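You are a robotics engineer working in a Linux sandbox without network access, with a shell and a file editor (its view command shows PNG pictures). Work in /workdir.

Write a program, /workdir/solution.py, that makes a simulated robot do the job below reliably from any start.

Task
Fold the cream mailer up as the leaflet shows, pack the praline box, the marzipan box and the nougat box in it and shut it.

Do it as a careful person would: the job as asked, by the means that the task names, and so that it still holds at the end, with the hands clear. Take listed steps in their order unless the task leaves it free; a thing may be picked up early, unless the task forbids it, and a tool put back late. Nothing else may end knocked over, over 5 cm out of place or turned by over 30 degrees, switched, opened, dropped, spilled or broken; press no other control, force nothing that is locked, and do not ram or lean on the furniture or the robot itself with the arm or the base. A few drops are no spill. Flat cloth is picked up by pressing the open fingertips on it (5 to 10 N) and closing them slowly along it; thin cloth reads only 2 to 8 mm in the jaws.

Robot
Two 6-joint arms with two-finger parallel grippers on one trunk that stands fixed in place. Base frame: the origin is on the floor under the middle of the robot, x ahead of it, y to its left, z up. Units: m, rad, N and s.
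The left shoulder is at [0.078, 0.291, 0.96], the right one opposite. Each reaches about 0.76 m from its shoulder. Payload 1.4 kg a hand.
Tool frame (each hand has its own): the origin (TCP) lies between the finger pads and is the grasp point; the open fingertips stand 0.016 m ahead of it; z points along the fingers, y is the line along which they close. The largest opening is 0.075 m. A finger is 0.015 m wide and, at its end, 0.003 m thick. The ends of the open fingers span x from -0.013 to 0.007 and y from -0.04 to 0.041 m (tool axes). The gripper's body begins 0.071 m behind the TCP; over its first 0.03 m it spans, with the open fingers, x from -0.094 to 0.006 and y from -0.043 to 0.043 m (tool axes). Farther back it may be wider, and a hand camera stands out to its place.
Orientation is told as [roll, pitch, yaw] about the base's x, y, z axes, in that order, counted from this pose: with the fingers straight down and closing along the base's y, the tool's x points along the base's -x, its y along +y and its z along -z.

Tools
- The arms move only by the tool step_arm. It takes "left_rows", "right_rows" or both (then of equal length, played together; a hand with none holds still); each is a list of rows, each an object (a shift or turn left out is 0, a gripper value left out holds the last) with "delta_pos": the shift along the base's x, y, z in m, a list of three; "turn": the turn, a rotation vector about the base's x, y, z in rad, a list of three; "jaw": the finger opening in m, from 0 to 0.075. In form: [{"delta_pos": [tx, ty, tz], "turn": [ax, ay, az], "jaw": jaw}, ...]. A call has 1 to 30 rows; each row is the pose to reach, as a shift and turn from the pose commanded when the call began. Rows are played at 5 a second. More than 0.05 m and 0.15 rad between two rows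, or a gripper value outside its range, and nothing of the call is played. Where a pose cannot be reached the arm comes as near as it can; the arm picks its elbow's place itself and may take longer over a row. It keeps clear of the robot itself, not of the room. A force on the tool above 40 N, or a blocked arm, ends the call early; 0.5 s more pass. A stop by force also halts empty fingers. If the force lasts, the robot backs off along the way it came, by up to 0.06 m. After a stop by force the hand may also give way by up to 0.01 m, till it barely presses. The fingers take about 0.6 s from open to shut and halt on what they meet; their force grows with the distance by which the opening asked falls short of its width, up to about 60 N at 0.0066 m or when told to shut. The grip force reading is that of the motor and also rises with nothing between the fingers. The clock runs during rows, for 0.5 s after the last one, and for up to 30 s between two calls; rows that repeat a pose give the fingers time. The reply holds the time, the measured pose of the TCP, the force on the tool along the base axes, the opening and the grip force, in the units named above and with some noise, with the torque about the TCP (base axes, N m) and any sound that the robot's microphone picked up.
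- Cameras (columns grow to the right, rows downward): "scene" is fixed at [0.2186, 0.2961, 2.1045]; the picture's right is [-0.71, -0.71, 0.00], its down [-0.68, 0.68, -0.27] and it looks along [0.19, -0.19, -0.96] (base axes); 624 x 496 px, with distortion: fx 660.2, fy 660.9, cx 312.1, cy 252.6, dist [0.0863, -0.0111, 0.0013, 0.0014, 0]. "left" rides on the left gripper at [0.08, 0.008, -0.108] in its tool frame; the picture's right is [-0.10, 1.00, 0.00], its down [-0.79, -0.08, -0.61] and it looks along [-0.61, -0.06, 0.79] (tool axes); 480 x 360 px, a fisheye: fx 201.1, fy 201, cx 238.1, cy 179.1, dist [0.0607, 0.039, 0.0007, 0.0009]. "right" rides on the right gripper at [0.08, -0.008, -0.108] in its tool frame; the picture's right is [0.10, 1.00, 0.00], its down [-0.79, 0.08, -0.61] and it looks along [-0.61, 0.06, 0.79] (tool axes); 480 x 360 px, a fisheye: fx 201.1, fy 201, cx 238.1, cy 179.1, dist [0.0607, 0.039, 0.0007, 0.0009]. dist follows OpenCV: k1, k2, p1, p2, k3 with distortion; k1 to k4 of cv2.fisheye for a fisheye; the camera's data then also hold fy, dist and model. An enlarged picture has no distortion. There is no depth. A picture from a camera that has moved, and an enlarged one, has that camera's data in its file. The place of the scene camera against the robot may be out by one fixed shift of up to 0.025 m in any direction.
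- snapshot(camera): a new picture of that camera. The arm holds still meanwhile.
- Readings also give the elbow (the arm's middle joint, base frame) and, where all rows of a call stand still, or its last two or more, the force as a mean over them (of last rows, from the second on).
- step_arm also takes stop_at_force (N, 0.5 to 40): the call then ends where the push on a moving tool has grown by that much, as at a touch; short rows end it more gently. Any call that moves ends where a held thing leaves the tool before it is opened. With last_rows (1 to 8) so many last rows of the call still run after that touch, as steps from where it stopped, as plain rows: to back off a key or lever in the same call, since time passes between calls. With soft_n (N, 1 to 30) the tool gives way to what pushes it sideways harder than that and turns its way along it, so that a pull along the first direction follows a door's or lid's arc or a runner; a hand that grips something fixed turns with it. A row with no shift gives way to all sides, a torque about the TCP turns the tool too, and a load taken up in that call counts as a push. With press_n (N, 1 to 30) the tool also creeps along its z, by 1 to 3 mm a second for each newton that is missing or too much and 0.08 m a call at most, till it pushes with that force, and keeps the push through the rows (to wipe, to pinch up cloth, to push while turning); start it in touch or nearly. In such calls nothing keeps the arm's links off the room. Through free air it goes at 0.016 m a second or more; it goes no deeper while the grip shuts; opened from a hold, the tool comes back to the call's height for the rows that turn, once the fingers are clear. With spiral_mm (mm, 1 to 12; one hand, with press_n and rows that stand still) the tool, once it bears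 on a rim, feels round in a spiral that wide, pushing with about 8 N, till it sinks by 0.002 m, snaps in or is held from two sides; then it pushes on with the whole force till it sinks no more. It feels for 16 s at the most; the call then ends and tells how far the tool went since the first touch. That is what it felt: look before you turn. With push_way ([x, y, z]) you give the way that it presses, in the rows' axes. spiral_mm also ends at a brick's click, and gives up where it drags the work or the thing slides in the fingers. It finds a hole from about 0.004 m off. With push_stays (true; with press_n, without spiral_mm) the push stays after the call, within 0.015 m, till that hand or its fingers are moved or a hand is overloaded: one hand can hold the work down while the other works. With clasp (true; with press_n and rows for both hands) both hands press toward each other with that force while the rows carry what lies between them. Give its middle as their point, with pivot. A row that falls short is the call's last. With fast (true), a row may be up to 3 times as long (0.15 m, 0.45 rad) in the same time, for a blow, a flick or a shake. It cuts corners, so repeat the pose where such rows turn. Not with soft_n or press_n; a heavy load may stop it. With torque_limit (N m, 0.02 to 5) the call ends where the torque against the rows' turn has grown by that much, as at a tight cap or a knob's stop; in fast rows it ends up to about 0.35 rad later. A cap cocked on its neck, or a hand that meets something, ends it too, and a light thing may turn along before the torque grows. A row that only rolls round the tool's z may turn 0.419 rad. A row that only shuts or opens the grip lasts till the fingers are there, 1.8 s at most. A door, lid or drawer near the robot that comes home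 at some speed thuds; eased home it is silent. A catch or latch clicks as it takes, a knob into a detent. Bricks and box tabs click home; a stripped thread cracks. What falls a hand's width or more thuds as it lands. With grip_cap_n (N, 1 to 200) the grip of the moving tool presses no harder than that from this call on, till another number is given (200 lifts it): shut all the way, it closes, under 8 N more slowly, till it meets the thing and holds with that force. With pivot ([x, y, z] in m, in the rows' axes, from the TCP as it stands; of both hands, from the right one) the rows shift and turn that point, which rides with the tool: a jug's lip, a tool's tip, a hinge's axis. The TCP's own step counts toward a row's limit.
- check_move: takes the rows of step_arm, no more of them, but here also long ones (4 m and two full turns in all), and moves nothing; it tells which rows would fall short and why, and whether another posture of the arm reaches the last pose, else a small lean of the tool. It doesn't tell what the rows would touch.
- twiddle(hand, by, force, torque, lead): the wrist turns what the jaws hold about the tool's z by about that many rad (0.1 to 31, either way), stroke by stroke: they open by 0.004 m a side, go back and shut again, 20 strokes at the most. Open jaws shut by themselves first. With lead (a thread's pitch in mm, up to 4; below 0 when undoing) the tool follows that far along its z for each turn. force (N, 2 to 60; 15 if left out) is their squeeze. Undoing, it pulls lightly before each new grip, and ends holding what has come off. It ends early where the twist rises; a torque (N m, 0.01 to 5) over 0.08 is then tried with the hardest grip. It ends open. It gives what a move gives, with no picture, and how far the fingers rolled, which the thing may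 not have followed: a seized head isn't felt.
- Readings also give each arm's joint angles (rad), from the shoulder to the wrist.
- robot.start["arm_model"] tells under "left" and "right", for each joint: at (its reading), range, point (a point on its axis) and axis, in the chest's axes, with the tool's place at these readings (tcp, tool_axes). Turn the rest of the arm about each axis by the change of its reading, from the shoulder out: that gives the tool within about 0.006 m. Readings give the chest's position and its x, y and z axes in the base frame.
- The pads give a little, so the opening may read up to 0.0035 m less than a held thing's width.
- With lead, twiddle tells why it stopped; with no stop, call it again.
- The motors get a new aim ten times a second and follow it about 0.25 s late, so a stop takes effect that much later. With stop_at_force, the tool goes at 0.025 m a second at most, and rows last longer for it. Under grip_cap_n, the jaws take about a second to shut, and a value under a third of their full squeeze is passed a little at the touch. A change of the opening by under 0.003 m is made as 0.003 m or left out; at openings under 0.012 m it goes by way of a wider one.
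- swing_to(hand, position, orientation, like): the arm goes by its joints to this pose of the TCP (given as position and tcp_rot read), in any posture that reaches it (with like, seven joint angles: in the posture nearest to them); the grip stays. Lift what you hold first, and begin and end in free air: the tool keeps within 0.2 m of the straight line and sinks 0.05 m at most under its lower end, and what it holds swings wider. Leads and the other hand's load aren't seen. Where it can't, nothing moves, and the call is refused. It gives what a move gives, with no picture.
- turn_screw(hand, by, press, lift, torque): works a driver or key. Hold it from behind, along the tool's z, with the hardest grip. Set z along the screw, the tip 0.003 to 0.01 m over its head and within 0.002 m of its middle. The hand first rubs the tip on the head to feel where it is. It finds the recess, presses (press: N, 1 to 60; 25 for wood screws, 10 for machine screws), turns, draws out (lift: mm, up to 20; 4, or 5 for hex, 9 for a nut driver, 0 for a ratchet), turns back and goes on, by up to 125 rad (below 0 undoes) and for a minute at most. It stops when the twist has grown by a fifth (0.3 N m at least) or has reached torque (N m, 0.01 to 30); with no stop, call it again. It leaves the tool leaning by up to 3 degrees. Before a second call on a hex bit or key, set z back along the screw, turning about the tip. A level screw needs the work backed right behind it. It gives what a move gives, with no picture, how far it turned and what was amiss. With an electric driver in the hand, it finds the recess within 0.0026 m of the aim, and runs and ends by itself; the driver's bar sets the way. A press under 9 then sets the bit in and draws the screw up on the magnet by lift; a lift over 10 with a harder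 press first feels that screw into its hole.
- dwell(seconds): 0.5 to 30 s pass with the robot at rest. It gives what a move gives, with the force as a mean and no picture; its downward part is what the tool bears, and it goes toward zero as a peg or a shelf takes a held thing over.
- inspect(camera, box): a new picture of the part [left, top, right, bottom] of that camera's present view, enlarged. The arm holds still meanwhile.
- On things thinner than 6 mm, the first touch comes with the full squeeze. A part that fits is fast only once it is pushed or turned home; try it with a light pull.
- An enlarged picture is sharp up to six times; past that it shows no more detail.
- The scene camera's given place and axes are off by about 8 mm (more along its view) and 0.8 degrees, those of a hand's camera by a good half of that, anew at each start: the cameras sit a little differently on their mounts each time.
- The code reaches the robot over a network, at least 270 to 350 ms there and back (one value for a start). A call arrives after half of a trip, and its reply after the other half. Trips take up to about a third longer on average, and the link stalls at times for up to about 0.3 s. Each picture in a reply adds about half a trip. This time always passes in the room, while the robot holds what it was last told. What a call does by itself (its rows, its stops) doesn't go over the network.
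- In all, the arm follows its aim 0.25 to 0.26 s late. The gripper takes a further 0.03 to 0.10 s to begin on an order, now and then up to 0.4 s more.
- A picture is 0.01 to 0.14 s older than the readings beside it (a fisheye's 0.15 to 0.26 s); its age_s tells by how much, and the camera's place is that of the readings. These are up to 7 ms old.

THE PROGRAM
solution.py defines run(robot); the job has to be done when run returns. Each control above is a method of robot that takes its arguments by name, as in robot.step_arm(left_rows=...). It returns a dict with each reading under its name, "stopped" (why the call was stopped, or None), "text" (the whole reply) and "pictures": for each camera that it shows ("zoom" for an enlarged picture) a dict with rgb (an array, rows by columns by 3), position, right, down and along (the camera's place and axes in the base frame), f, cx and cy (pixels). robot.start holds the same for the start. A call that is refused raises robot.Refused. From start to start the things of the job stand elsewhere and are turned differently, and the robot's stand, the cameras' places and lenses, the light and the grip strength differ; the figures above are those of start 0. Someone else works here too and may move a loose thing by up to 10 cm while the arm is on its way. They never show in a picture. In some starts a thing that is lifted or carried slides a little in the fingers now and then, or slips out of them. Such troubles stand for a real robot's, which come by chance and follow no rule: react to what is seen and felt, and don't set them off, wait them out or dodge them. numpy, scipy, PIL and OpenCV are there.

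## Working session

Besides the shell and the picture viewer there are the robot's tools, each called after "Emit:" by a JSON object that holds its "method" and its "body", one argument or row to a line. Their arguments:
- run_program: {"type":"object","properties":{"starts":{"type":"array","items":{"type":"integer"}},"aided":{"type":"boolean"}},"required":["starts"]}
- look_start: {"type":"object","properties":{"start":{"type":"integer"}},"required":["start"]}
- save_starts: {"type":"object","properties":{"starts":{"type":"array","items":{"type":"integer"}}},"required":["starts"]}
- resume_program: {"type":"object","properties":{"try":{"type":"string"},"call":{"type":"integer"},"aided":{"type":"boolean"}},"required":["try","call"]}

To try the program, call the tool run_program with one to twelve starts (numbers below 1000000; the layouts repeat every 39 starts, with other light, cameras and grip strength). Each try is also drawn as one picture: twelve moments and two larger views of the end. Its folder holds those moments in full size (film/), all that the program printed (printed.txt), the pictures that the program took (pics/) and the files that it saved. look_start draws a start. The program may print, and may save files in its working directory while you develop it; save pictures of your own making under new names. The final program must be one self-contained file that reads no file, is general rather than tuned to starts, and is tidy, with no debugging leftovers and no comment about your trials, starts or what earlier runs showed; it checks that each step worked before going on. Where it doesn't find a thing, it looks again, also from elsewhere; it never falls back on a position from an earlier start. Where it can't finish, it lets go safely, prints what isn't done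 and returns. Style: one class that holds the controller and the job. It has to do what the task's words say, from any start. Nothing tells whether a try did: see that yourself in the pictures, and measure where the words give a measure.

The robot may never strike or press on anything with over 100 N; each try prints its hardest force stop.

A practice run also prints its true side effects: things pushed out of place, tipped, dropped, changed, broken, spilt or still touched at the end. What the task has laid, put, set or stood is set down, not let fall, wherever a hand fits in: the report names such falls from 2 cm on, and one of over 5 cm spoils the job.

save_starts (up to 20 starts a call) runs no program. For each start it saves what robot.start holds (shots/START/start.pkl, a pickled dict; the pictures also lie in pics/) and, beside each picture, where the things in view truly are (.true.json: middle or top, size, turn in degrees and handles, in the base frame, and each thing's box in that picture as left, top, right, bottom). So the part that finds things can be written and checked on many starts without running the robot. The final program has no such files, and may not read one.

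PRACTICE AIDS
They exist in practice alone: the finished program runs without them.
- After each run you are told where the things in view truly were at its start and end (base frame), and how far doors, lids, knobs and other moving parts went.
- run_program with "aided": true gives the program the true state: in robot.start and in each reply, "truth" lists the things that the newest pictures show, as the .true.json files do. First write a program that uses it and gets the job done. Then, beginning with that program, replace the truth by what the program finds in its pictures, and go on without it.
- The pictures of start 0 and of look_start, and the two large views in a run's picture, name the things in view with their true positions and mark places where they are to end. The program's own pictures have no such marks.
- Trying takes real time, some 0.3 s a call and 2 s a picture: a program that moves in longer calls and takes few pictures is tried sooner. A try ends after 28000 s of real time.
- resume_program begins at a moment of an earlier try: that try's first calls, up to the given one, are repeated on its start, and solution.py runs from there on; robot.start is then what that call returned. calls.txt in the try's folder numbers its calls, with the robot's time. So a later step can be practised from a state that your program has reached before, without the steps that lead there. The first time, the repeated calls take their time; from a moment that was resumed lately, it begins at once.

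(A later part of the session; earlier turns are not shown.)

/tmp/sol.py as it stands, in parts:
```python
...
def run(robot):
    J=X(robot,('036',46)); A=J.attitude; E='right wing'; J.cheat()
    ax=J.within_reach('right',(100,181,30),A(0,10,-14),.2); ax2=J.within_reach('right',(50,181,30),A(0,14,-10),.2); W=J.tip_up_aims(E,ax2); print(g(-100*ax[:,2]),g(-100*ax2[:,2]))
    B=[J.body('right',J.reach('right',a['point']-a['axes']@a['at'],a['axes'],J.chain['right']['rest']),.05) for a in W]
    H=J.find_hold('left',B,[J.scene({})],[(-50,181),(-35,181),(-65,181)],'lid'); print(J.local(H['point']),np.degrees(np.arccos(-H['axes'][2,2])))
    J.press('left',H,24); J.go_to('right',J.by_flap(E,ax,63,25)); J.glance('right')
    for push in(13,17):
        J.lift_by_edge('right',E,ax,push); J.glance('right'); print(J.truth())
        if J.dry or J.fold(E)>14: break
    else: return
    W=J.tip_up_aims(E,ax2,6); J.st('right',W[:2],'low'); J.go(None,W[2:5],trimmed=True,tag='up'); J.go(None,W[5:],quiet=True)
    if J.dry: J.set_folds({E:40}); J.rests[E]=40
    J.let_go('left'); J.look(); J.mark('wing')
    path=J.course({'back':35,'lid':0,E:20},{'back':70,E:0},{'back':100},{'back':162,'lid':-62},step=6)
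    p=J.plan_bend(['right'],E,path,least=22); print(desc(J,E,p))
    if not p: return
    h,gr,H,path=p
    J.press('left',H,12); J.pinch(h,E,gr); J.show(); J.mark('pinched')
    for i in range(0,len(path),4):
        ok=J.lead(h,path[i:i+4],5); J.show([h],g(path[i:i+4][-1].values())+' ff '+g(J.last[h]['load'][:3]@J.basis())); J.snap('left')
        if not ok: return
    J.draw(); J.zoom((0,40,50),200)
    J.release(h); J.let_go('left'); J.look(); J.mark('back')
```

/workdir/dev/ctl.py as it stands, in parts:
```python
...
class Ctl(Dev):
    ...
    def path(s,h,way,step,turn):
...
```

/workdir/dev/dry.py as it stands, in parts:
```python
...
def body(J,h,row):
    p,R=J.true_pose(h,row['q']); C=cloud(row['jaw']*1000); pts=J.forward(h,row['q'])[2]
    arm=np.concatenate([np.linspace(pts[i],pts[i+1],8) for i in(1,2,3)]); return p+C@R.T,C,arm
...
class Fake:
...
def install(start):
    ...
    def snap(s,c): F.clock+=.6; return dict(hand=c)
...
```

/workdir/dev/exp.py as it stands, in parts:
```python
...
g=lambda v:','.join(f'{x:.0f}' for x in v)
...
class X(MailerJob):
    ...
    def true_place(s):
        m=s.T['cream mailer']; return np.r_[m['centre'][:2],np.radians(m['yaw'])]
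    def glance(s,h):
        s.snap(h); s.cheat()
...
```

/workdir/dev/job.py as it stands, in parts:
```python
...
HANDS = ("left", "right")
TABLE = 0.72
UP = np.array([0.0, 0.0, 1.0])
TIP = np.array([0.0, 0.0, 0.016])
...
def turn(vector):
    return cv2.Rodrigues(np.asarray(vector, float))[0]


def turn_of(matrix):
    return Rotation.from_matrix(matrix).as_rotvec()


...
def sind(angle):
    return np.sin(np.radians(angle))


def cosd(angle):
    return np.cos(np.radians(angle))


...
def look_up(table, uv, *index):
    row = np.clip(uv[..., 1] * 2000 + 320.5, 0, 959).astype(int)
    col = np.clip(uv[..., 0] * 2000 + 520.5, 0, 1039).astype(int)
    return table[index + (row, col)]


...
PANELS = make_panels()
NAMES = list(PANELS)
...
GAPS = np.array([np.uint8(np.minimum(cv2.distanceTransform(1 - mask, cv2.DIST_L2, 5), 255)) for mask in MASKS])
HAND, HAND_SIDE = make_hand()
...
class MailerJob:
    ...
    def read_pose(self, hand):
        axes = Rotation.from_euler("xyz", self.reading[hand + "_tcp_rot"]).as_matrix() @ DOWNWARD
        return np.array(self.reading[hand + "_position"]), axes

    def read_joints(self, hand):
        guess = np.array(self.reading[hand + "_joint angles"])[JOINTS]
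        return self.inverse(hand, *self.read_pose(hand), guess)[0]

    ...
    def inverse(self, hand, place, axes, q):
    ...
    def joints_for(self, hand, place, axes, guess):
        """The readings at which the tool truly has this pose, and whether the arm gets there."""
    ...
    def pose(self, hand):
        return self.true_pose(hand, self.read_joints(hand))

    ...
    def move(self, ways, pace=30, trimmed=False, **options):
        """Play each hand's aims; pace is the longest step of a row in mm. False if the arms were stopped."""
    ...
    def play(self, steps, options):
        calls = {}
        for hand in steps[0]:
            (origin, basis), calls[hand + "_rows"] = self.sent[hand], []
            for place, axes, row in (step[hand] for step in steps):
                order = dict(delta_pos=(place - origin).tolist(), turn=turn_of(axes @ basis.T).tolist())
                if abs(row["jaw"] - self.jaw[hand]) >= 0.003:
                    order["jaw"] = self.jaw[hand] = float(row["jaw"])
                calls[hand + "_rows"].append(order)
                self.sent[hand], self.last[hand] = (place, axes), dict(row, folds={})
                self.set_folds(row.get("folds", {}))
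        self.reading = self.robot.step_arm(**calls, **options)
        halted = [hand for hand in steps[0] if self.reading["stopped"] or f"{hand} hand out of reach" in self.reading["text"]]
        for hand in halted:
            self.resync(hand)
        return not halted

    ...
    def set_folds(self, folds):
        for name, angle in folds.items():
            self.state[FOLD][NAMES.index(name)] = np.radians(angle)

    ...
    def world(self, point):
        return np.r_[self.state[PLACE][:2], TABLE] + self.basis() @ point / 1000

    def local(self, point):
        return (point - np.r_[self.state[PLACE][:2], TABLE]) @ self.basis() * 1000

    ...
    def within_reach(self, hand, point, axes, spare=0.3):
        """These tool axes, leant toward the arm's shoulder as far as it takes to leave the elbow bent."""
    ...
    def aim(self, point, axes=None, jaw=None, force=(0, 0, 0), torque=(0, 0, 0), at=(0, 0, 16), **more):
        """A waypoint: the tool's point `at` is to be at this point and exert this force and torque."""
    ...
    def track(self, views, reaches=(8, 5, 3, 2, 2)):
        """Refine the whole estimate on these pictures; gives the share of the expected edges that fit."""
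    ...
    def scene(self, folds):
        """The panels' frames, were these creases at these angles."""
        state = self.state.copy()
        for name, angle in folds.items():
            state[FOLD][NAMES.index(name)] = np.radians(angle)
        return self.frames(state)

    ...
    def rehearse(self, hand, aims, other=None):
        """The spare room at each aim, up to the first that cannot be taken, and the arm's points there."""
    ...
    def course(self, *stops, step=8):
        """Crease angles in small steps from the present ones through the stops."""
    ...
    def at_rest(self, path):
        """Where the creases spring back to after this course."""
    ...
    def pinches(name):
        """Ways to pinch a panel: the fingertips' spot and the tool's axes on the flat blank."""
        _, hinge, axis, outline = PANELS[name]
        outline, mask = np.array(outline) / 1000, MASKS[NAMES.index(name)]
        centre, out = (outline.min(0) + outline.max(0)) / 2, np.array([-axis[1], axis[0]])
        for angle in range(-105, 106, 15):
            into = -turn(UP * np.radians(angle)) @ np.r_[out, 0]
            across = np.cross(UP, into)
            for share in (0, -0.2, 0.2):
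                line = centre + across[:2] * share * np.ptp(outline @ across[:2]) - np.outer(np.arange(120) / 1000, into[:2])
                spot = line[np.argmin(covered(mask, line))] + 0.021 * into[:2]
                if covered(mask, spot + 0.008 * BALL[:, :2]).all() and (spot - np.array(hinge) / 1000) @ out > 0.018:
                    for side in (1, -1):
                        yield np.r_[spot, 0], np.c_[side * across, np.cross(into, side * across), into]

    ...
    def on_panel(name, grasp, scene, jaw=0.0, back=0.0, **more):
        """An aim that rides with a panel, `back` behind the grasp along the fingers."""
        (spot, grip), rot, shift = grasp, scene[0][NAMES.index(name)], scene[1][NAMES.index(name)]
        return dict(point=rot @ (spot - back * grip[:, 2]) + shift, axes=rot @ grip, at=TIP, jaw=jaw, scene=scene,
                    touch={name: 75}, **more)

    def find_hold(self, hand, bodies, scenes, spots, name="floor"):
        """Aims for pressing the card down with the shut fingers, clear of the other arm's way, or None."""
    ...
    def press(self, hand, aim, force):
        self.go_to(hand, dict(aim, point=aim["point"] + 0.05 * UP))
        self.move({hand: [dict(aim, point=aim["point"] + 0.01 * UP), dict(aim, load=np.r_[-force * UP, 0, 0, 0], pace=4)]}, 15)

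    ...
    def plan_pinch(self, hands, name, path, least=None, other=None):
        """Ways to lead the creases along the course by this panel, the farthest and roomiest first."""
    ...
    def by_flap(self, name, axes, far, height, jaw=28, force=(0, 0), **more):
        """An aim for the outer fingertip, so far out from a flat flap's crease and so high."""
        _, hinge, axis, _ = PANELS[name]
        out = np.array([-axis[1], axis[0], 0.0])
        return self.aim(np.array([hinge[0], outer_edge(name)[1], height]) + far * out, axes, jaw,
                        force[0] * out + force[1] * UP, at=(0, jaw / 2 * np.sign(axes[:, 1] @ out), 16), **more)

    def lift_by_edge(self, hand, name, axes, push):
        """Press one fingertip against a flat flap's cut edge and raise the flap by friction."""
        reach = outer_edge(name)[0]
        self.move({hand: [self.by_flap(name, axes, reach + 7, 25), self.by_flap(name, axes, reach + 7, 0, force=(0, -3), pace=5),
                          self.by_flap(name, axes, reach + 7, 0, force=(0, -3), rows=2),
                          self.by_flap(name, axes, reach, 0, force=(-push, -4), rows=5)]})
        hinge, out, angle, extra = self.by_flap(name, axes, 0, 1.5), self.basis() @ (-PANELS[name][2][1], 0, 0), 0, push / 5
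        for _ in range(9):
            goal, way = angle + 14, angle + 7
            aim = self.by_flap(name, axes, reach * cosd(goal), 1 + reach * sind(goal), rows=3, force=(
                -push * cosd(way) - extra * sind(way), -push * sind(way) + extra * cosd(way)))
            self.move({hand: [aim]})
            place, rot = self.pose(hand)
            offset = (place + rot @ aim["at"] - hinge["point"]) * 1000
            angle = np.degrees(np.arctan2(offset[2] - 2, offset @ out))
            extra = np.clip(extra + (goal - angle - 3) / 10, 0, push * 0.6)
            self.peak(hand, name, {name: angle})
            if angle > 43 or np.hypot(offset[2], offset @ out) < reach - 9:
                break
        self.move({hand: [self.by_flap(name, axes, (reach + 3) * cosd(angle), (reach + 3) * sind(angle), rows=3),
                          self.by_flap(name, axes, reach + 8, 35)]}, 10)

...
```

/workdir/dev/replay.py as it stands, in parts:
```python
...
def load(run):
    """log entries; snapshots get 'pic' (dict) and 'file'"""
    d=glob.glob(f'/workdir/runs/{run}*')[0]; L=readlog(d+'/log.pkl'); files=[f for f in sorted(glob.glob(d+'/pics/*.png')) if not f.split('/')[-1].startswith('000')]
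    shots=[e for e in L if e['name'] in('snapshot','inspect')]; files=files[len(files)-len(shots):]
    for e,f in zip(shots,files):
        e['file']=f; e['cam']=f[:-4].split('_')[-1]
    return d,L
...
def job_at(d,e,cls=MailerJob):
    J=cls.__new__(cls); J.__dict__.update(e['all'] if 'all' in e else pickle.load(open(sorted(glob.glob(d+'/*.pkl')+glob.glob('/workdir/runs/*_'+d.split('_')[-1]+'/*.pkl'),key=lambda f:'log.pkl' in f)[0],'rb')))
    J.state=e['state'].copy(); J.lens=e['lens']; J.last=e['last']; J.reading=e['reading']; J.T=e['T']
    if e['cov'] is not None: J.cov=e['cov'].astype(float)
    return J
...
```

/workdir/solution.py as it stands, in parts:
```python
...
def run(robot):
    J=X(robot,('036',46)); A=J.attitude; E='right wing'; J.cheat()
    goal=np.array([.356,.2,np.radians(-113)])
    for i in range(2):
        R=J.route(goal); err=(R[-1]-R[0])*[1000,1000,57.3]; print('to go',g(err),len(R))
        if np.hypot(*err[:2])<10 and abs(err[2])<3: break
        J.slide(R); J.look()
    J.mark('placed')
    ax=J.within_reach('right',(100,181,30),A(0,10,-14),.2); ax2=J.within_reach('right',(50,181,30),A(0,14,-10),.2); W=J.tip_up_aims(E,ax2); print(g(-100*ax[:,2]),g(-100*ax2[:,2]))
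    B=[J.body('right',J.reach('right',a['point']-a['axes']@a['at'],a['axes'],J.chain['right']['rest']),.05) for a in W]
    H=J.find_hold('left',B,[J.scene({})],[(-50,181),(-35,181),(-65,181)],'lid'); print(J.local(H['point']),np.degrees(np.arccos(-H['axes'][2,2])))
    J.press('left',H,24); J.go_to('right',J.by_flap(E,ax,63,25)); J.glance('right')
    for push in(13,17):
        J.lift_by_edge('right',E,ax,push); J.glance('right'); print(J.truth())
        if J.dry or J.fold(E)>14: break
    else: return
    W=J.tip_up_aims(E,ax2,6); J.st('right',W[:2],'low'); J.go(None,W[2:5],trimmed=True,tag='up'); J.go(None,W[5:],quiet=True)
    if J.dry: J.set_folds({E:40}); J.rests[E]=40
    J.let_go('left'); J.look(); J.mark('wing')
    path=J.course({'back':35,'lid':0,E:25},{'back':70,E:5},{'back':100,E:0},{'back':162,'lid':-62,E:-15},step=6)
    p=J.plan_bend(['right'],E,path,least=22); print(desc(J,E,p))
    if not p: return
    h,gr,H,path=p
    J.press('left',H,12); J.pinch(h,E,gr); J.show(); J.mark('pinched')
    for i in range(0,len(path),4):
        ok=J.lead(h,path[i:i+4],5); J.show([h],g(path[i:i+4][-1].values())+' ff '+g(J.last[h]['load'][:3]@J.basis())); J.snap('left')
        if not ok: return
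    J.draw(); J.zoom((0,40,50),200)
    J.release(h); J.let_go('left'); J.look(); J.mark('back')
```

```bash
cd /workdir; cat >> dev/exp.py <<'E'

def why(J,h,aim,other=None):
    """which limit binds for this aim"""
    place=aim['point']-aim['axes']@aim['at']; q,ok=J.joints_for(h,place,aim['axes'],J.chain[h]['rest']); P=J.body(h,q,aim['jaw']); rots,shifts=aim['scene']; touch=aim.get('touch',{})
    reach=np.r_[(TIP[2]-HAND[:,2])*1000,np.full(len(P)-len(HAND),1e3)]; loc=(P-shifts[:,None])@rots
    gaps=np.hypot(look_up(GAPS,loc,np.arange(len(NAMES))[:,None])/2,loc[...,2]*1000)-5; D={}
    part=lambda i:'arm' if i>=len(HAND) else g(HAND[i]*1000)
    for k,n in enumerate(NAMES):
        x=np.where(reach<touch.get(n,0),99,gaps[k]); D[n+'@'+part(x.argmin())]=x.min()
    x=np.where(reach>=touch.get('table',0),(P[:,2]-TABLE)*1000-4,99); D['table@'+part(x.argmin())]=x.min()
    for i,(c,yaw,half) in enumerate(J.blocks):
        x=(np.abs((P-c)@turn(UP*yaw))-half).max(1)*1000-8; D[f'block{i}@'+part(x.argmin())]=x.min()
    lim=J.chain[h]['limits']; x=70*(np.minimum(q-lim[:,0],lim[:,1]-q)-(0.1,0.1,0.2,0.08,0.15,0.08)); D[f'joint{x.argmin()}']=x.min() if ok else -99
    if other is not None: D['other']=other.query(P)[0].min()*1000-22
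    return ' '.join(f'{k}={v:.0f}' for k,v in sorted(D.items(),key=lambda x:x[1])[:3])
E
cp solution.py /tmp/sol.py; sed -i "s/^    h,gr,H,path=p/    [print(g(f.values()),why(J,p[0],J.on_panel(E,p[1],J.scene(f),.003))) for f in path[::3]]; return\n&/" solution.py; python3 dev/dry.py 12; cp /tmp/sol.py solution.py
```

```text
to go -3,2,-11 4
to go 0,0,0 2
[placed] 26s
17,-24,96 24,-17,96
[-50. 181.   4.] 11.999999999999988
362,197,-102 
[wing] 80s
r [-0,0,40] up=74,26,62 [139,-39,-10] up=95,11,28 hold 0,-42 lean 22
-0,0,40 block1@-96,-31,-85=12 table@-96,-46,-60=13 lid@-7,0,16=22
18,0,32 lid@-7,0,16=22 right back ear@6,-2,16=27 block1@-96,-46,-60=29
35,0,25 lid@-7,0,16=22 right back ear@6,-2,16=25 back@6,-2,16=29
52,0,15 lid@-7,0,16=22 right back ear@6,-2,16=24 back@6,0,16=29
70,0,5 table@103,-22,-97=19 joint3=21 lid@-7,0,16=22
88,0,2 joint3=15 lid@-7,0,16=22 table@103,-22,-97=23
106,-6,-1 joint3=10 table@103,22,-97=18 lid@-7,0,16=22
123,-23,-5 joint3=10 table@103,22,-97=13 lid@-7,0,16=22
139,-39,-10 table@103,22,-97=3 joint3=10 right inner@103,0,-97=16
156,-56,-14 table@103,22,-97=-11 joint3=10 right inner@103,0,-97=12
dry time 80
```

```bash
cd /workdir; sed -i "s/for angle in range(-105, 106, 15):/for angle in np.arange(-105, 106, 7.5):/; s/for share in (0, -0.2, 0.2):/for share in (0, -0.14, 0.14, -0.28, 0.28):/" dev/job.py; sed -i "s/J.tip_up_aims(E,ax2,6)/J.tip_up_aims(E,ax2,-6)/; s/{E:40}); J.rests\[E\]=40/{E:44}); J.rests[E]=44/" solution.py; time python3 dev/dry.py 12
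```

```text
to go -3,2,-11 4
to go 0,0,0 2
[placed] 26s
17,-24,96 24,-17,96
[-50. 181.   4.] 11.999999999999988
362,197,-102 
[wing] 81s
r [-0,0,44] up=69,26,67 [151,-51,-12] up=94,16,29 hold 0,-42 lean 22
[pinched] 99s
   run:28 lead:876 (5 rows) right table -1@4
   release:881 lead:876 (21 rows) right table -1@1
[back] 145s
dry time 145
real	0m10.819s
user	0m10.866s
sys	0m0.115s
```

Emit:
{"method": "resume_program", "body": {
  "try": "036_start12",
  "call": 46,
  "aided": true
}}

```text
start 12: the program crashed; ended at 168 s after 16 calls; force stops 0; side effects: parcel lid is still touched; picture: runs/037_start12/film.png
truly, at the start (base frame, m): cream mailer middle [0.421, 0.167, 0.721], turned -84.0 degrees; praline box middle [0.623, -0.085, 0.739], turned -102.0 degrees; cream mailer inside top [0.425, 0.168, 0.723], turned -84.0 degrees; marzipan box middle [0.607, -0.161, 0.738], turned -102.0 degrees; nougat box middle [0.59, -0.237, 0.738], turned -102.0 degrees; cream mailer front wall middle [0.336, 0.158, 0.721], turned to 0.0 degrees (shut 90.0, open 0.0); cream mailer right front ear middle [0.348, 0.05, 0.721], turned to -0.0 degrees (shut 90.0, open 0.0); cream mailer right outer wall middle [0.433, 0.048, 0.721], turned to -0.0 degrees (shut 90.0, open 0.0); cream mailer left front ear middle [0.326, 0.267, 0.721], turned to -0.0 degrees (shut 90.0, open 0.0); cream mailer right wall top middle [0.437, 0.013, 0.721], turned to 0.0 degrees (shut 90.0, open 0.0); cream mailer right inner wall middle [0.441, -0.021, 0.721], turned to 0.0 degrees (shut 90.0, open 0.0); cream mailer left outer wall middle [0.408, 0.287, 0.721], turned to -0.0 degrees (shut 90.0, open 0.0); cream mailer back wall middle [0.506, 0.176, 0.721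], turned to -0.0 degrees (shut 90.0, open 0.0); cream mailer right back ear middle [0.516, 0.068, 0.721], turned to 0.0 degrees (shut 90.0, open 0.0); cream mailer left wall top middle [0.405, 0.321, 0.721], turned to 0.0 degrees (shut 90.0, open 0.0); cream mailer left back ear middle [0.493, 0.284, 0.721], turned to 0.0 degrees (shut 90.0, open 0.0)
truly, at the end (base frame, m): cream mailer middle [0.359, 0.199, 0.722], turned -110.0 degrees; praline box middle [0.623, -0.085, 0.739], turned -102.0 degrees; cream mailer inside top [0.363, 0.198, 0.723], turned -110.0 degrees; marzipan box middle [0.607, -0.161, 0.738], turned -102.0 degrees; nougat box middle [0.59, -0.237, 0.738], turned -102.0 degrees; cream mailer lid middle [0.518, 0.141, 0.721], turned to 0.0 degrees (shut 90.0, open 0.0); cream mailer left lid wing middle [0.553, 0.236, 0.722], turned to 0.1 degrees (shut 90.0, open 0.0); cream mailer tuck flap middle [0.594, 0.114, 0.722], turned to 0.0 degrees (shut 90.0, open 0.0); cream mailer back wall middle [0.44, 0.17, 0.722], turned to -0.0 degrees (shut 90.0, open 0.0); cream mailer left back ear middle [0.475, 0.273, 0.722], turned to 0.1 degrees (shut 90.0, open 0.0); cream mailer right lid wing middle [0.484, 0.047, 0.721], turned to 0.0 degrees (shut 90.0, open 0.0); cream mailer right back ear middle [0.401, 0.068, 0.722], turned to 0.0 degrees (shut 90.0, open 0.0); cream mailer left outer wall middle [0.4, 0.312, 0.722], turned to 0.0 degrees (shut 90.0, open 0.0); cream mailer left wall top middle [0.412, 0.345, 0.722], turned to -0.0 degrees (shut 90.0, open 0.0); cream mailer right outer wall middle [0.318, 0.087, 0.722], turned to -0.0 degrees (shut 90.0, open 0.0); cream mailer left inner wall middle [0.424, 0.377, 0.722], turned to 0.0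 degrees (shut 90.0, open 0.0)
truly, parts that move: cream mailer front wall turns from 90 (shut) to 0 (open) degrees: 0 at the start, 0 to 0 on the way, 0 at the end; cream mailer right front ear turns from 90 (shut) to 0 (open) degrees: -0 at the start, -0 to -0 on the way, 0 at the end; cream mailer right outer wall turns from 90 (shut) to 0 (open) degrees: -0 at the start, -0 to -0 on the way, -0 at the end; cream mailer left front ear turns from 90 (shut) to 0 (open) degrees: -0 at the start, -0 to -0 on the way, 0 at the end; cream mailer right wall top turns from 90 (shut) to 0 (open) degrees: 0 at the start, -0.1 to 0.3 on the way, 0.3 at the end; cream mailer right inner wall turns from 90 (shut) to 0 (open) degrees: 0 at the start, 0 to 0.1 on the way, 0.1 at the end; cream mailer left outer wall turns from 90 (shut) to 0 (open) degrees: -0 at the start, -0 to -0 on the way, 0 at the end; cream mailer back wall turns from 90 (shut) to 0 (open) degrees: -0 at the start, -0 to -0 on the way, -0 at the end
to go -3,2,-11 4
#55 look 144s 359,199,-110 
to go -0,-0,-3 2
[placed call 55]
17,-24,96 27,-19,94
[-50. 181.   4.] 11.999999999999988
#61 peak 6 166s r=125,175,12 e=-0,0,-0 r=0 F=0.0,0.0,0.0 w=28 stopped in row 4 (right hand): the arm was blocked (hand on something outside); the commanded pose is now the measured one ['stops so far: 1', 'stopped in row 4 (right hand): the arm was blocked (hand on something outside); the commanded pose is now the measured one'] | 359,199,-110 
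#62 peak 127 168s r=27,184,71 e=-103,2,50 r=22 F=2.6,-1.0,0.3 w=28  ['stops so far: 1'] | 359,199,-110 
Traceback (most recent call last):
  File "solution.py", line 16, in run
    J.lift_by_edge('right',E,ax,push); J.glance('right'); print(J.truth())
    ~~~~~~~~~~~~~~^^^^^^^^^^^^^^^^^^^
  File "/workdir/dev/job.py", line 992, in lift_by_edge
    self.move({hand: [self.by_flap(name, axes, (reach + 3) * cosd(angle), (reach + 3) * sind(angle), rows=3),
    ~~~~~~~~~^^^^^^^^^^^^^^^^^^^^^^^^^^^^^^^^^^^^^^^^^^^^^^^^^^^^^^^^^^^^^^^^^^^^^^^^^^^^^^^^^^^^^^^^^^^^^^^^
  File "/workdir/dev/job.py", line 340, in move
    plans = {hand: self.plan(hand, aims, pace) for hand, aims in ways.items()}
                   ~~~~~~~~~^^^^^^^^^^^^^^^^^^
  File "/workdir/dev/job.py", line 307, in plan
    q = self.reach(hand, start + (end - start) * part - rot @ at, rot, rows[-1]["q"])
  File "/workdir/dev/job.py", line 316, in reach
    raise GiveUp(f"the {hand} hand cannot reach {np.round(place, 3)} {np.round(q, 2)}")
job.GiveUp: the right hand cannot reach [0.5 0.1 0.8] [0.7 1.5 0.2 1.1 1.7 1. ]
```

```bash
cd /workdir; cat > /tmp/off.py <<'E'
import sys; sys.path.insert(0,'/workdir/dev')
from replay import *
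def show(run,calls,hands=HANDS):
    d,L=load(run); prev=None
    for e in L:
        if e['name']=='step_arm' and e['call'] in calls:
            J=job_at(d,e,X); J.reading=dict(J.reading,**e['reply'])
            for h in hands:
                p,R=J.read_pose(h); ps,Rs=e['sent'][h]; q=J.read_joints(h); qs=J.inverse(h,ps,Rs,q)[0]
                print(run,e['call'],h[0],'dp',g((ps-p)*1000),f'{np.linalg.norm(ps-p)*1000:.0f}',f'rot {np.degrees(np.linalg.norm(turn_of(Rs@R.T))):.0f}','dq',g((qs-q)*1000),'ft',g(J.reading[h+'_ft_force']),e['reply']['stopped'] or '')
show('037',range(59,63)); show('036',(51,52,53,94,96,98,100),['right'])
E
python3 /tmp/off.py; tail -8 runs/037_start12/calls.txt | cut -c1-200
```

```text
037 60 l dp -64,15,-82 105 rot 13 dq 4,158,66,-2,11,2 ft -1,0,26 
037 60 r dp 19,71,27 78 rot 16 dq 46,9,-33,-221,-102,51 ft -9,-14,5 
037 61 l dp -68,16,-88 112 rot 13 dq 5,167,75,-9,13,3 ft 2,1,4 stopped in row 4 (right hand): the arm was blocked (hand on something outside); the commanded pose is now the measured one
037 61 r dp 36,94,80 129 rot 24 dq 49,-70,-38,-285,-132,68 ft 0,-1,0 stopped in row 4 (right hand): the arm was blocked (hand on something outside); the commanded pose is now the measured one
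037 62 l dp -68,16,-88 113 rot 13 dq 5,167,77,-10,11,3 ft 0,0,2 
037 62 r dp -4,-5,10 12 rot 1 dq 1,-35,16,33,8,-14 ft 4,3,-1 
036 51 r dp 5,39,7 40 rot 8 dq 30,23,-27,-117,-52,31 ft -4,-11,4 
036 52 r dp 16,54,45 72 rot 13 dq 30,-35,-40,-135,-69,39 ft -2,-8,-2 
036 53 r dp 11,47,33 58 rot 11 dq 30,-25,-26,-125,-58,36 ft -2,-7,0 
036 94 r dp -45,-1,-35 57 rot 12 dq 39,22,28,110,-70,33 ft 4,-5,4 
036 96 r dp -71,-16,-73 103 rot 21 dq 47,63,48,189,-104,66 ft 5,-4,11 
036 98 r dp -88,-28,-111 145 rot 30 dq 52,91,49,316,-126,91 ft 1,-1,2 stopped in row 7 (right hand): the arm was blocked; the commanded pose is now the measured one
036 100 r dp -77,-55,-136 166 rot 34 dq 31,91,64,415,-45,55 ft -1,-2,4 stopped in row 12 (right hand): the arm was blocked; the commanded pose is now the measured one
55 144.9 s snapshot
56 151.5 s step_arm
57 154.7 s step_arm
58 159.3 s step_arm
59 159.6 s snapshot
60 163.5 s step_arm
61 165.7 s step_arm
62 167.8 s step_arm
```

```bash
cd /workdir
python3 - <<'E'
s=open('dev/job.py').read()
s=s.replace('''halted = [hand for hand in steps[0] if self.reading["stopped"] or''','''halted = [hand for hand in HANDS if self.reading["stopped"] or''')
s=s.replace('''            self.move({hand: [aim]})
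            place, rot = self.pose(hand)''','''            if not self.move({hand: [aim]}):
                break
            place, rot = self.pose(hand)''').replace("(-PANELS[name][2][1], 0, 0), 0, push / 5","(-PANELS[name][2][1], 0, 0), 0, 1.5").replace("/ 10, 0, push * 0.6)","/ 10, 0.5, 4.5)")
s=s.replace('''        self.move({hand: [self.by_flap(name, axes, (reach + 3) * cosd(angle), (reach + 3) * sind(angle), rows=3),
                          self.by_flap(name, axes, reach + 8, 35)]}, 10)''','''        angle = np.clip(angle, 20, 55)
        self.move({hand: [self.by_flap(name, axes, (reach + 3) * cosd(angle), (reach + 3) * sind(angle), rows=3),
                          self.by_flap(name, axes, reach + 8, 35)]}, 10)''')
open('dev/job.py','w').write(s)
s=open('solution.py').read()
a=s.index("    goal="); b=s.index("    ax=J.within")
s=s[:a]+s[b:]
s=s.replace("('036',46)","('037',55)").replace("for push in(13,17):","for push,ax in((10,ax),(12,J.within_reach('right',(100,181,30),A(0,27,-12),.2))):").replace("J.press('left',H,24)","J.press('left',H,20)")
open('solution.py','w').write(s)
E
python3 dev/dry.py 12
```

```text
17,-24,96 27,-19,94
[-50. 181.   4.] 11.999999999999988
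359,199,-110 
[wing] 54s
NONE
dry time 54
```

```bash
cd /workdir; cat > /tmp/f3.py <<'E'
import sys; sys.path.insert(0,'/workdir/dev')
import dry; from dry import *
F=install(12); J=X(F,('037',55)); E='right wing'; J.set_folds({E:44}); J.rests[E]=44
path=J.course({'back':35,'lid':0,E:25},{'back':70,E:5},{'back':100,E:0},{'back':162,'lid':-62,E:-15},step=6)
for gr in J.pinches(E):
    al=np.degrees(np.arctan2(-gr[1][1,2],-gr[1][0,2]))
    if gr[1][1,0]<0 and al.round() in(15,22,23,30) and 165<gr[0][1]*1000<182:
        print(round(al),g(gr[0]*1000),'|',why(J,'right',J.on_panel(E,gr,J.scene({}),OPEN,.045)).split()[0],' '.join(f"{f['back']:.0f}:"+why(J,'right',J.on_panel(E,gr,J.scene(f),.003)).split()[0].split('@')[0].replace('joint','j') for f in path[::4]))
print(J.blocks[1])
E
python3 /tmp/f3.py
```

```text
15 114,171,0 | block1@-96,-46,-60=20 -0:block1 23:lid 47:lid 70:lid 94:j3=19 117:j3=17 139:j3=16 162:table
23 114,173,0 | block1@-96,-46,-60=8 -0:block1 23:lid 47:lid 70:lid 94:lid 117:lid 139:lid 162:table
30 115,175,0 | joint2=-99 -0:j2=-99 23:lid 47:lid 70:lid 94:lid 117:lid 139:lid 162:lid
(array([ 0.6, -0.2,  0.7]), np.float64(-1.7802358370342162), array([0.1, 0.1, 0. ]))
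```

```bash
cd /workdir; cat >> /tmp/f3.py <<'E'
for h,gr,p,B,S in J.plan_pinch(['right'],E,path,22):
    H=J.find_hold('left',B,S,FLOOR_SPOTS); print(len(p),g(gr[0]*1000),g(gr[1][:,2]*100),H and g(J.local(H['point'])))
    if not H:
        other=cKDTree(np.concatenate(B))
        for spot in((-30,-42),(0,-42)):
          for lean,side,hd in((22,0,0),(22,0,90),(22,0,-90),(32,0,60),(32,-18,0),(22,-18,-60)):
            point=J.world(np.r_[spot,4.]); b=np.arctan2(*(point-J.chain['left']['points'][0])[1::-1])
            ax=turn(UP*b)@turn(np.radians([side,-lean,0]))@turn(UP*np.radians(hd))@DOWNWARD
            print(spot,lean,side,hd,why(J,'left',dict(point=point,axes=ax,at=TIP,jaw=0.,touch={'floor':8,'table':8},scene=S[-1]),other))
        break
E
python3 /tmp/f3.py | tail -n +5
```

```text
(no output)
```

```bash
cd /workdir; cat >> /tmp/f3.py <<'E'
print(len(path))
for gr in J.pinches(E):
    al=np.degrees(np.arctan2(-gr[1][1,2],-gr[1][0,2]))
    if gr[1][1,0]<0 and al.round() in(15,22,23) and 165<gr[0][1]*1000<182:
        sp=J.rehearse('right',[J.on_panel(E,gr,J.scene({}),OPEN,b) for b in(0,.022,.045)]+[J.on_panel(E,gr,J.scene(f),.003) for f in path])[0]; n=max(1,len(sp)-3)
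        r=J.at_rest(path[:n]); print(al,n,g(sp),r,why(J,'right',J.on_panel(E,gr,J.scene(r),OPEN,.045)),'|',why(J,'right',J.on_panel(E,gr,J.scene(path[min(n,len(path)-1)]),.003)),'|',why(J,'right',J.on_panel(E,gr,J.scene({}),OPEN,0)))
E
python3 /tmp/f3.py | tail -n +5
```

```text
29
14.999999999999998 1  {'back': -0.0, 'lid': 0.0, 'right wing': 44} block1@-96,-46,-60=20 table@-7,-2,16=40 joint4=42 | block1@-96,-46,-60=8 lid@-7,-2,16=29 table@-7,-2,16=30 | block1@-96,-46,-60=-10 table@-7,-2,16=9 lid@-7,0,16=32
22.500000000000004 1  {'back': -0.0, 'lid': 0.0, 'right wing': 44} block1@-96,-46,-60=8 joint4=36 table@-7,-2,16=38 | block1@-96,-46,-60=-1 lid@-7,0,16=28 table@-7,-2,16=30 | block1@-96,-46,-60=-21 table@-7,-2,16=9 lid@-7,0,16=31
```

```bash
cd /workdir; sed -i "s/J.cheat()$/J.cheat(); c,yaw,_=J.blocks[1]; J.blocks[1:2]=[(c,yaw,np.array([.12,.07,.008])),(c,yaw,np.array([.098,.038,.029]))]/" solution.py; python3 dev/dry.py 12
```

```text
17,-24,96 27,-19,94
[-50. 181.   4.] 11.999999999999988
359,199,-110 
[wing] 54s
r [-0,0,44] up=69,26,67 [162,-62,-15] up=93,20,30 hold -30,-42 lean 22
[pinched] 72s
[back] 120s
dry time 120
```

Emit:
{"method": "resume_program", "body": {
  "try": "037_start12",
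  "call": 55,
  "aided": true
}}

```text
start 12: the program ran to its end; ended at 178 s after 12 calls; force stops 0; side effects: parcel lid is still touched; picture: runs/038_start12/film.png
truly, at the start (base frame, m): cream mailer middle [0.421, 0.167, 0.721], turned -84.0 degrees; praline box middle [0.623, -0.085, 0.739], turned -102.0 degrees; cream mailer inside top [0.425, 0.168, 0.723], turned -84.0 degrees; marzipan box middle [0.607, -0.161, 0.738], turned -102.0 degrees; nougat box middle [0.59, -0.237, 0.738], turned -102.0 degrees; cream mailer front wall middle [0.336, 0.158, 0.721], turned to 0.0 degrees (shut 90.0, open 0.0); cream mailer right front ear middle [0.348, 0.05, 0.721], turned to -0.0 degrees (shut 90.0, open 0.0); cream mailer right outer wall middle [0.433, 0.048, 0.721], turned to -0.0 degrees (shut 90.0, open 0.0); cream mailer left front ear middle [0.326, 0.267, 0.721], turned to -0.0 degrees (shut 90.0, open 0.0); cream mailer right wall top middle [0.437, 0.013, 0.721], turned to 0.0 degrees (shut 90.0, open 0.0); cream mailer right inner wall middle [0.441, -0.021, 0.721], turned to 0.0 degrees (shut 90.0, open 0.0); cream mailer left outer wall middle [0.408, 0.287, 0.721], turned to -0.0 degrees (shut 90.0, open 0.0); cream mailer back wall middle [0.506, 0.176, 0.721], turned to -0.0 degrees (shut 90.0, open 0.0); cream mailer right back ear middle [0.516, 0.068, 0.721], turned to 0.0 degrees (shut 90.0, open 0.0); cream mailer left wall top middle [0.405, 0.321, 0.721], turned to 0.0 degrees (shut 90.0, open 0.0); cream mailer left back ear middle [0.493, 0.284, 0.721], turned to 0.0 degrees (shut 90.0, open 0.0)
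truly, at the end (base frame, m): cream mailer middle [0.363, 0.207, 0.722], turned -107.0 degrees; praline box middle [0.623, -0.085, 0.739], turned -102.0 degrees; cream mailer inside top [0.366, 0.206, 0.723], turned -107.0 degrees; marzipan box middle [0.607, -0.161, 0.738], turned -102.0 degrees; nougat box middle [0.59, -0.237, 0.738], turned -102.0 degrees; cream mailer lid middle [0.525, 0.159, 0.721], turned to 0.0 degrees (shut 90.0, open 0.0); cream mailer right lid wing middle [0.497, 0.063, 0.721], turned to -0.0 degrees (shut 90.0, open 0.0); cream mailer left lid wing middle [0.554, 0.255, 0.722], turned to 0.1 degrees (shut 90.0, open 0.0); cream mailer tuck flap middle [0.602, 0.136, 0.722], turned to 0.0 degrees (shut 90.0, open 0.0); cream mailer back wall middle [0.445, 0.183, 0.722], turned to -0.0 degrees (shut 90.0, open 0.0); cream mailer right back ear middle [0.412, 0.079, 0.722], turned to 0.0 degrees (shut 90.0, open 0.0); cream mailer left back ear middle [0.474, 0.288, 0.722], turned to 0.0 degrees (shut 90.0, open 0.0); cream mailer right wall top middle [0.318, 0.059, 0.722], turned to 0.3 degrees (shut 90.0, open 0.0); cream mailer right outer wall middle [0.328, 0.092, 0.722], turned to -0.0 degrees (shut 90.0, open 0.0); cream mailer right inner wall middle [0.309, 0.026, 0.722], turned to 0.1 degrees (shut 90.0, open 0.0); cream mailer left outer wall middle [0.397, 0.322, 0.722], turned to 0.0 degrees (shut 90.0, open 0.0)
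truly, parts that move: cream mailer front wall turns from 90 (shut) to 0 (open) degrees: 0 at the start, 0 to 0 on the way, 0 at the end; cream mailer right front ear turns from 90 (shut) to 0 (open) degrees: -0 at the start, -0 to -0 on the way, 0 at the end; cream mailer right outer wall turns from 90 (shut) to 0 (open) degrees: -0 at the start, -0 to -0 on the way, -0 at the end; cream mailer left front ear turns from 90 (shut) to 0 (open) degrees: -0 at the start, -0 to -0 on the way, 0 at the end; cream mailer right wall top turns from 90 (shut) to 0 (open) degrees: 0 at the start, 0 to 0.3 on the way, 0.3 at the end; cream mailer right inner wall turns from 90 (shut) to 0 (open) degrees: 0 at the start, 0 to 0.1 on the way, 0.1 at the end; cream mailer left outer wall turns from 90 (shut) to 0 (open) degrees: -0 at the start, -0 to -0 on the way, 0 at the end; cream mailer back wall turns from 90 (shut) to 0 (open) degrees: -0 at the start, -0 to -0 on the way, -0 at the end
17,-24,96 27,-19,94
[-50. 181.   4.] 11.999999999999988
359,199,-110 
#65 peak 111 174s r=51,183,72 e=-81,2,57 r=17 F=3.3,-0.8,1.2 w=28  ['stops so far: 1'] | 363,207,-107 
363,207,-107
```

```bash
cd /workdir; sed -i "s/^show.*/show(sys.argv[1],range(int(sys.argv[2]),int(sys.argv[3])+1),[h for h in HANDS if h[0] in sys.argv[4]])/" /tmp/off.py; cp /tmp/off.py dev/off.py; python3 dev/off.py 038 60 66 r | cut -c1-130; python3 dev/log.py 038 59 66 r | cut -c1-150; python3 - <<'E'
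import sys; sys.path.insert(0,'/workdir/dev')
from replay import *
d,L=load('038')
for e in L:
    if e['reply'].get('stopped'): print(e['call'],e['reply']['stopped'])
E
```

```text
038 60 r dp 13,53,13 56 rot 11 dq 39,11,-14,-176,-71,41 ft -7,-12,5 
038 61 r dp 29,74,61 100 rot 18 dq 41,-54,-37,-207,-99,57 ft -0,-0,0 stopped in row 4 (right hand): the arm was blocked (hand on s
038 62 r dp -3,-10,5 11 rot 2 dq -7,-20,10,33,12,-21 ft 1,1,-0 
038 64 r dp -6,-4,-7 10 rot 2 dq 1,0,10,18,5,-11 ft -4,-2,2 
038 65 r dp -4,-2,10 11 rot 1 dq 2,-34,11,32,3,-18 ft 1,0,-1 
038 66 r dp -1,-9,4 10 rot 1 dq -10,-25,18,19,8,-30 ft 2,2,-1 
60  r=130,178,2 aim=133,181,-0 F=[-10.6   0.5  -6.4] w=29 359,199,-110 
61  r=139,178,10 aim=131,181,15 F=[-10.4  -0.2   3.7] w=28 359,199,-110 
62  r=133,180,35 aim=141,181,35 F=[ 2.9 -0.6  3.4] w=28 359,199,-110 
64  r=69,176,32 aim=133,181,-0 F=[ 1.4 -0.6  0.1] w=28 363,207,-107 
65  r=51,183,72 aim=131,181,14 F=[ 6.6 -2.3  5.5] w=28 363,207,-107 
66  r=131,182,37 aim=141,181,35 F=[ 4.7 -0.8  4.6] w=28 363,207,-107 
61 stopped in row 4 (right hand): the arm was blocked (hand on something outside); the commanded pose is now the measured one
```

View /tmp/m.png

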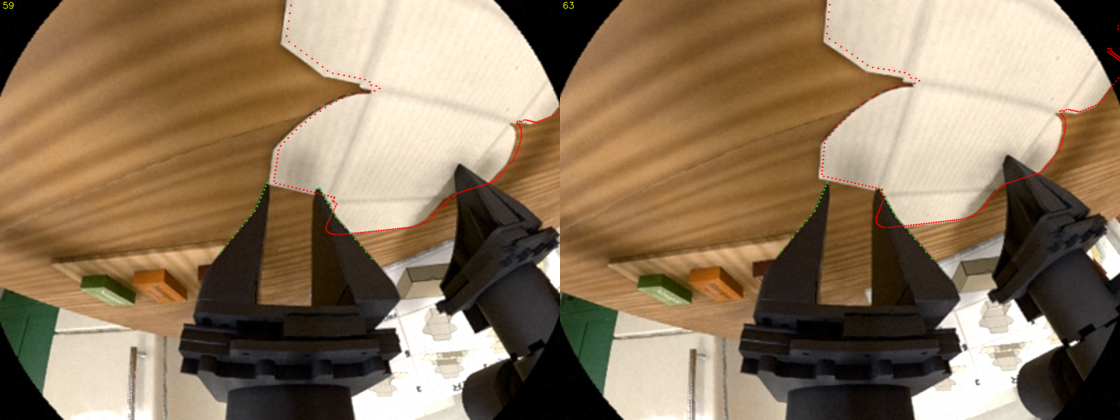

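```bash
cd /workdir; python3 - <<'E'
s=open('solution.py').read()
s=s.replace("for push,ax in((10,ax),(12,J.within_reach('right',(100,181,30),A(0,27,-12),.2))):\n","for push in(8,9,7):\n        J.move({'left':[dict(H,load=np.r_[-18*UP,0,0,0])]})\n").replace("J.press('left',H,20)","J.press('left',H,18)").replace("J.glance('right')\n    for","J.track([J.snap('right')]); J.offset=J.state[PLACE]-J.true_place()\n    for")
open('solution.py','w').write(s)
E
python3 dev/dry.py 12
```

```text
17,-24,96 27,-19,94
[-50. 181.   4.] 11.999999999999988
359,199,-110 
[wing] 55s
r [-0,0,44] up=69,26,67 [162,-62,-15] up=93,20,30 hold -30,-42 lean 22
[pinched] 73s
[back] 121s
dry time 121
```

Emit:
{"method": "resume_program", "body": {
  "try": "037_start12",
  "call": 55,
  "aided": true
}}

```text
start 12: the program ran to its end; ended at 206 s after 24 calls; force stops 0; side effects: none; picture: runs/039_start12/film.png
truly, at the start (base frame, m): cream mailer middle [0.421, 0.167, 0.721], turned -84.0 degrees; praline box middle [0.623, -0.085, 0.739], turned -102.0 degrees; cream mailer inside top [0.425, 0.168, 0.723], turned -84.0 degrees; marzipan box middle [0.607, -0.161, 0.738], turned -102.0 degrees; nougat box middle [0.59, -0.237, 0.738], turned -102.0 degrees; cream mailer front wall middle [0.336, 0.158, 0.721], turned to 0.0 degrees (shut 90.0, open 0.0); cream mailer right front ear middle [0.348, 0.05, 0.721], turned to -0.0 degrees (shut 90.0, open 0.0); cream mailer right outer wall middle [0.433, 0.048, 0.721], turned to -0.0 degrees (shut 90.0, open 0.0); cream mailer left front ear middle [0.326, 0.267, 0.721], turned to -0.0 degrees (shut 90.0, open 0.0); cream mailer right wall top middle [0.437, 0.013, 0.721], turned to 0.0 degrees (shut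 90.0, open 0.0); cream mailer right inner wall middle [0.441, -0.021, 0.721], turned to 0.0 degrees (shut 90.0, open 0.0); cream mailer left outer wall middle [0.408, 0.287, 0.721], turned to -0.0 degrees (shut 90.0, open 0.0); cream mailer back wall middle [0.506, 0.176, 0.721], turned to -0.0 degrees (shut 90.0, open 0.0); cream mailer right back ear middle [0.516, 0.068, 0.721], turned to 0.0 degrees (shut 90.0, open 0.0); cream mailer left wall top middle [0.405, 0.321, 0.721], turned to 0.0 degrees (shut 90.0, open 0.0); cream mailer left back ear middle [0.493, 0.284, 0.721], turned to 0.0 degrees (shut 90.0, open 0.0)
truly, at the end (base frame, m): cream mailer middle [0.359, 0.199, 0.722], turned -110.0 degrees; praline box middle [0.623, -0.085, 0.739], turned -102.0 degrees; cream mailer inside top [0.363, 0.198, 0.723], turned -110.0 degrees; marzipan box middle [0.607, -0.161, 0.738], turned -102.0 degrees; nougat box middle [0.59, -0.237, 0.738], turned -102.0 degrees; cream mailer right inner wall middle [0.295, 0.021, 0.722], turned to 0.1 degrees (shut 90.0, open 0.0); cream mailer left front ear middle [0.317, 0.33, 0.722], turned to 0.0 degrees (shut 90.0, open 0.0); cream mailer right wall top middle [0.306, 0.054, 0.722], turned to 0.3 degrees (shut 90.0, open 0.0); cream mailer right outer wall middle [0.318, 0.086, 0.722], turned to -0.0 degrees (shut 90.0, open 0.0); cream mailer left wall top middle [0.412, 0.345, 0.722], turned to -0.0 degrees (shut 90.0, open 0.0); cream mailer left inner wall middle [0.424, 0.377, 0.722], turned to 0.0 degrees (shut 90.0, open 0.0); cream mailer right back ear middle [0.401, 0.068, 0.722], turned to 0.0 degrees (shut 90.0, open 0.0); cream mailer left outer wall middle [0.4, 0.312, 0.722], turned to 0.0 degrees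 (shut 90.0, open 0.0); cream mailer right front ear middle [0.243, 0.126, 0.722], turned to 0.0 degrees (shut 90.0, open 0.0); cream mailer right lid wing middle [0.485, 0.05, 0.732], turned to 27.2 degrees (shut 90.0, open 0.0); cream mailer front wall middle [0.279, 0.228, 0.722], turned to 0.0 degrees (shut 90.0, open 0.0)
truly, parts that move: cream mailer front wall turns from 90 (shut) to 0 (open) degrees: 0 at the start, 0 to 0 on the way, 0 at the end; cream mailer right front ear turns from 90 (shut) to 0 (open) degrees: -0 at the start, -0 to -0 on the way, 0 at the end; cream mailer right outer wall turns from 90 (shut) to 0 (open) degrees: -0 at the start, -0 to -0 on the way, -0 at the end; cream mailer left front ear turns from 90 (shut) to 0 (open) degrees: -0 at the start, -0 to -0 on the way, 0 at the end; cream mailer right wall top turns from 90 (shut) to 0 (open) degrees: 0 at the start, 0 to 0.3 on the way, 0.3 at the end; cream mailer right inner wall turns from 90 (shut) to 0 (open) degrees: 0 at the start, 0 to 0.1 on the way, 0.1 at the end; cream mailer left outer wall turns from 90 (shut) to 0 (open) degrees: -0 at the start, -0 to -0 on the way, 0 at the end; cream mailer back wall turns from 90 (shut) to 0 (open) degrees: -0 at the start, -0 to -0 on the way, -0 at the end
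17,-24,96 27,-19,94
[-50. 181.   4.] 11.999999999999988
#62 peak 9 166s r=128,179,12 e=-3,-2,-3 r=0 F=-7.5,0.2,1.0 w=29   | 359,199,-110 RLW=7
#63 peak 21 168s r=125,179,22 e=-3,-2,-1 r=1 F=-7.6,0.2,-0.2 w=29   | 359,199,-110 RLW=19
#64 peak 35 170s r=120,178,33 e=-3,-3,0 r=1 F=-7.6,0.4,-2.8 w=29   | 359,199,-110 RLW=34
#65 peak 41 171s r=116,178,37 e=3,-3,-6 r=1 F=-7.4,0.5,-5.1 w=29   | 359,199,-110 RLW=40
#66 peak 43 173s r=115,178,39 e=5,-3,-7 r=1 F=-6.2,-0.3,-1.7 w=29   | 359,199,-110 RLW=43
359,199,-110 RLW=20
#72 low trim-7,-12,8,22,0,-12 183s r=138,181,7 e=-0,-0,-1 r=0 F=1.7,-0.3,1.9 w=50   | 359,199,-110 RLW=20
#73 up 186s r=113,184,26 e=42,3,-1 r=8 F=-5.3,0.1,-0.9 w=50   | 359,199,-110 RLW=42
#79 look 205s 359,199,-110 RLW=27
[wing call 79]
NONE
```

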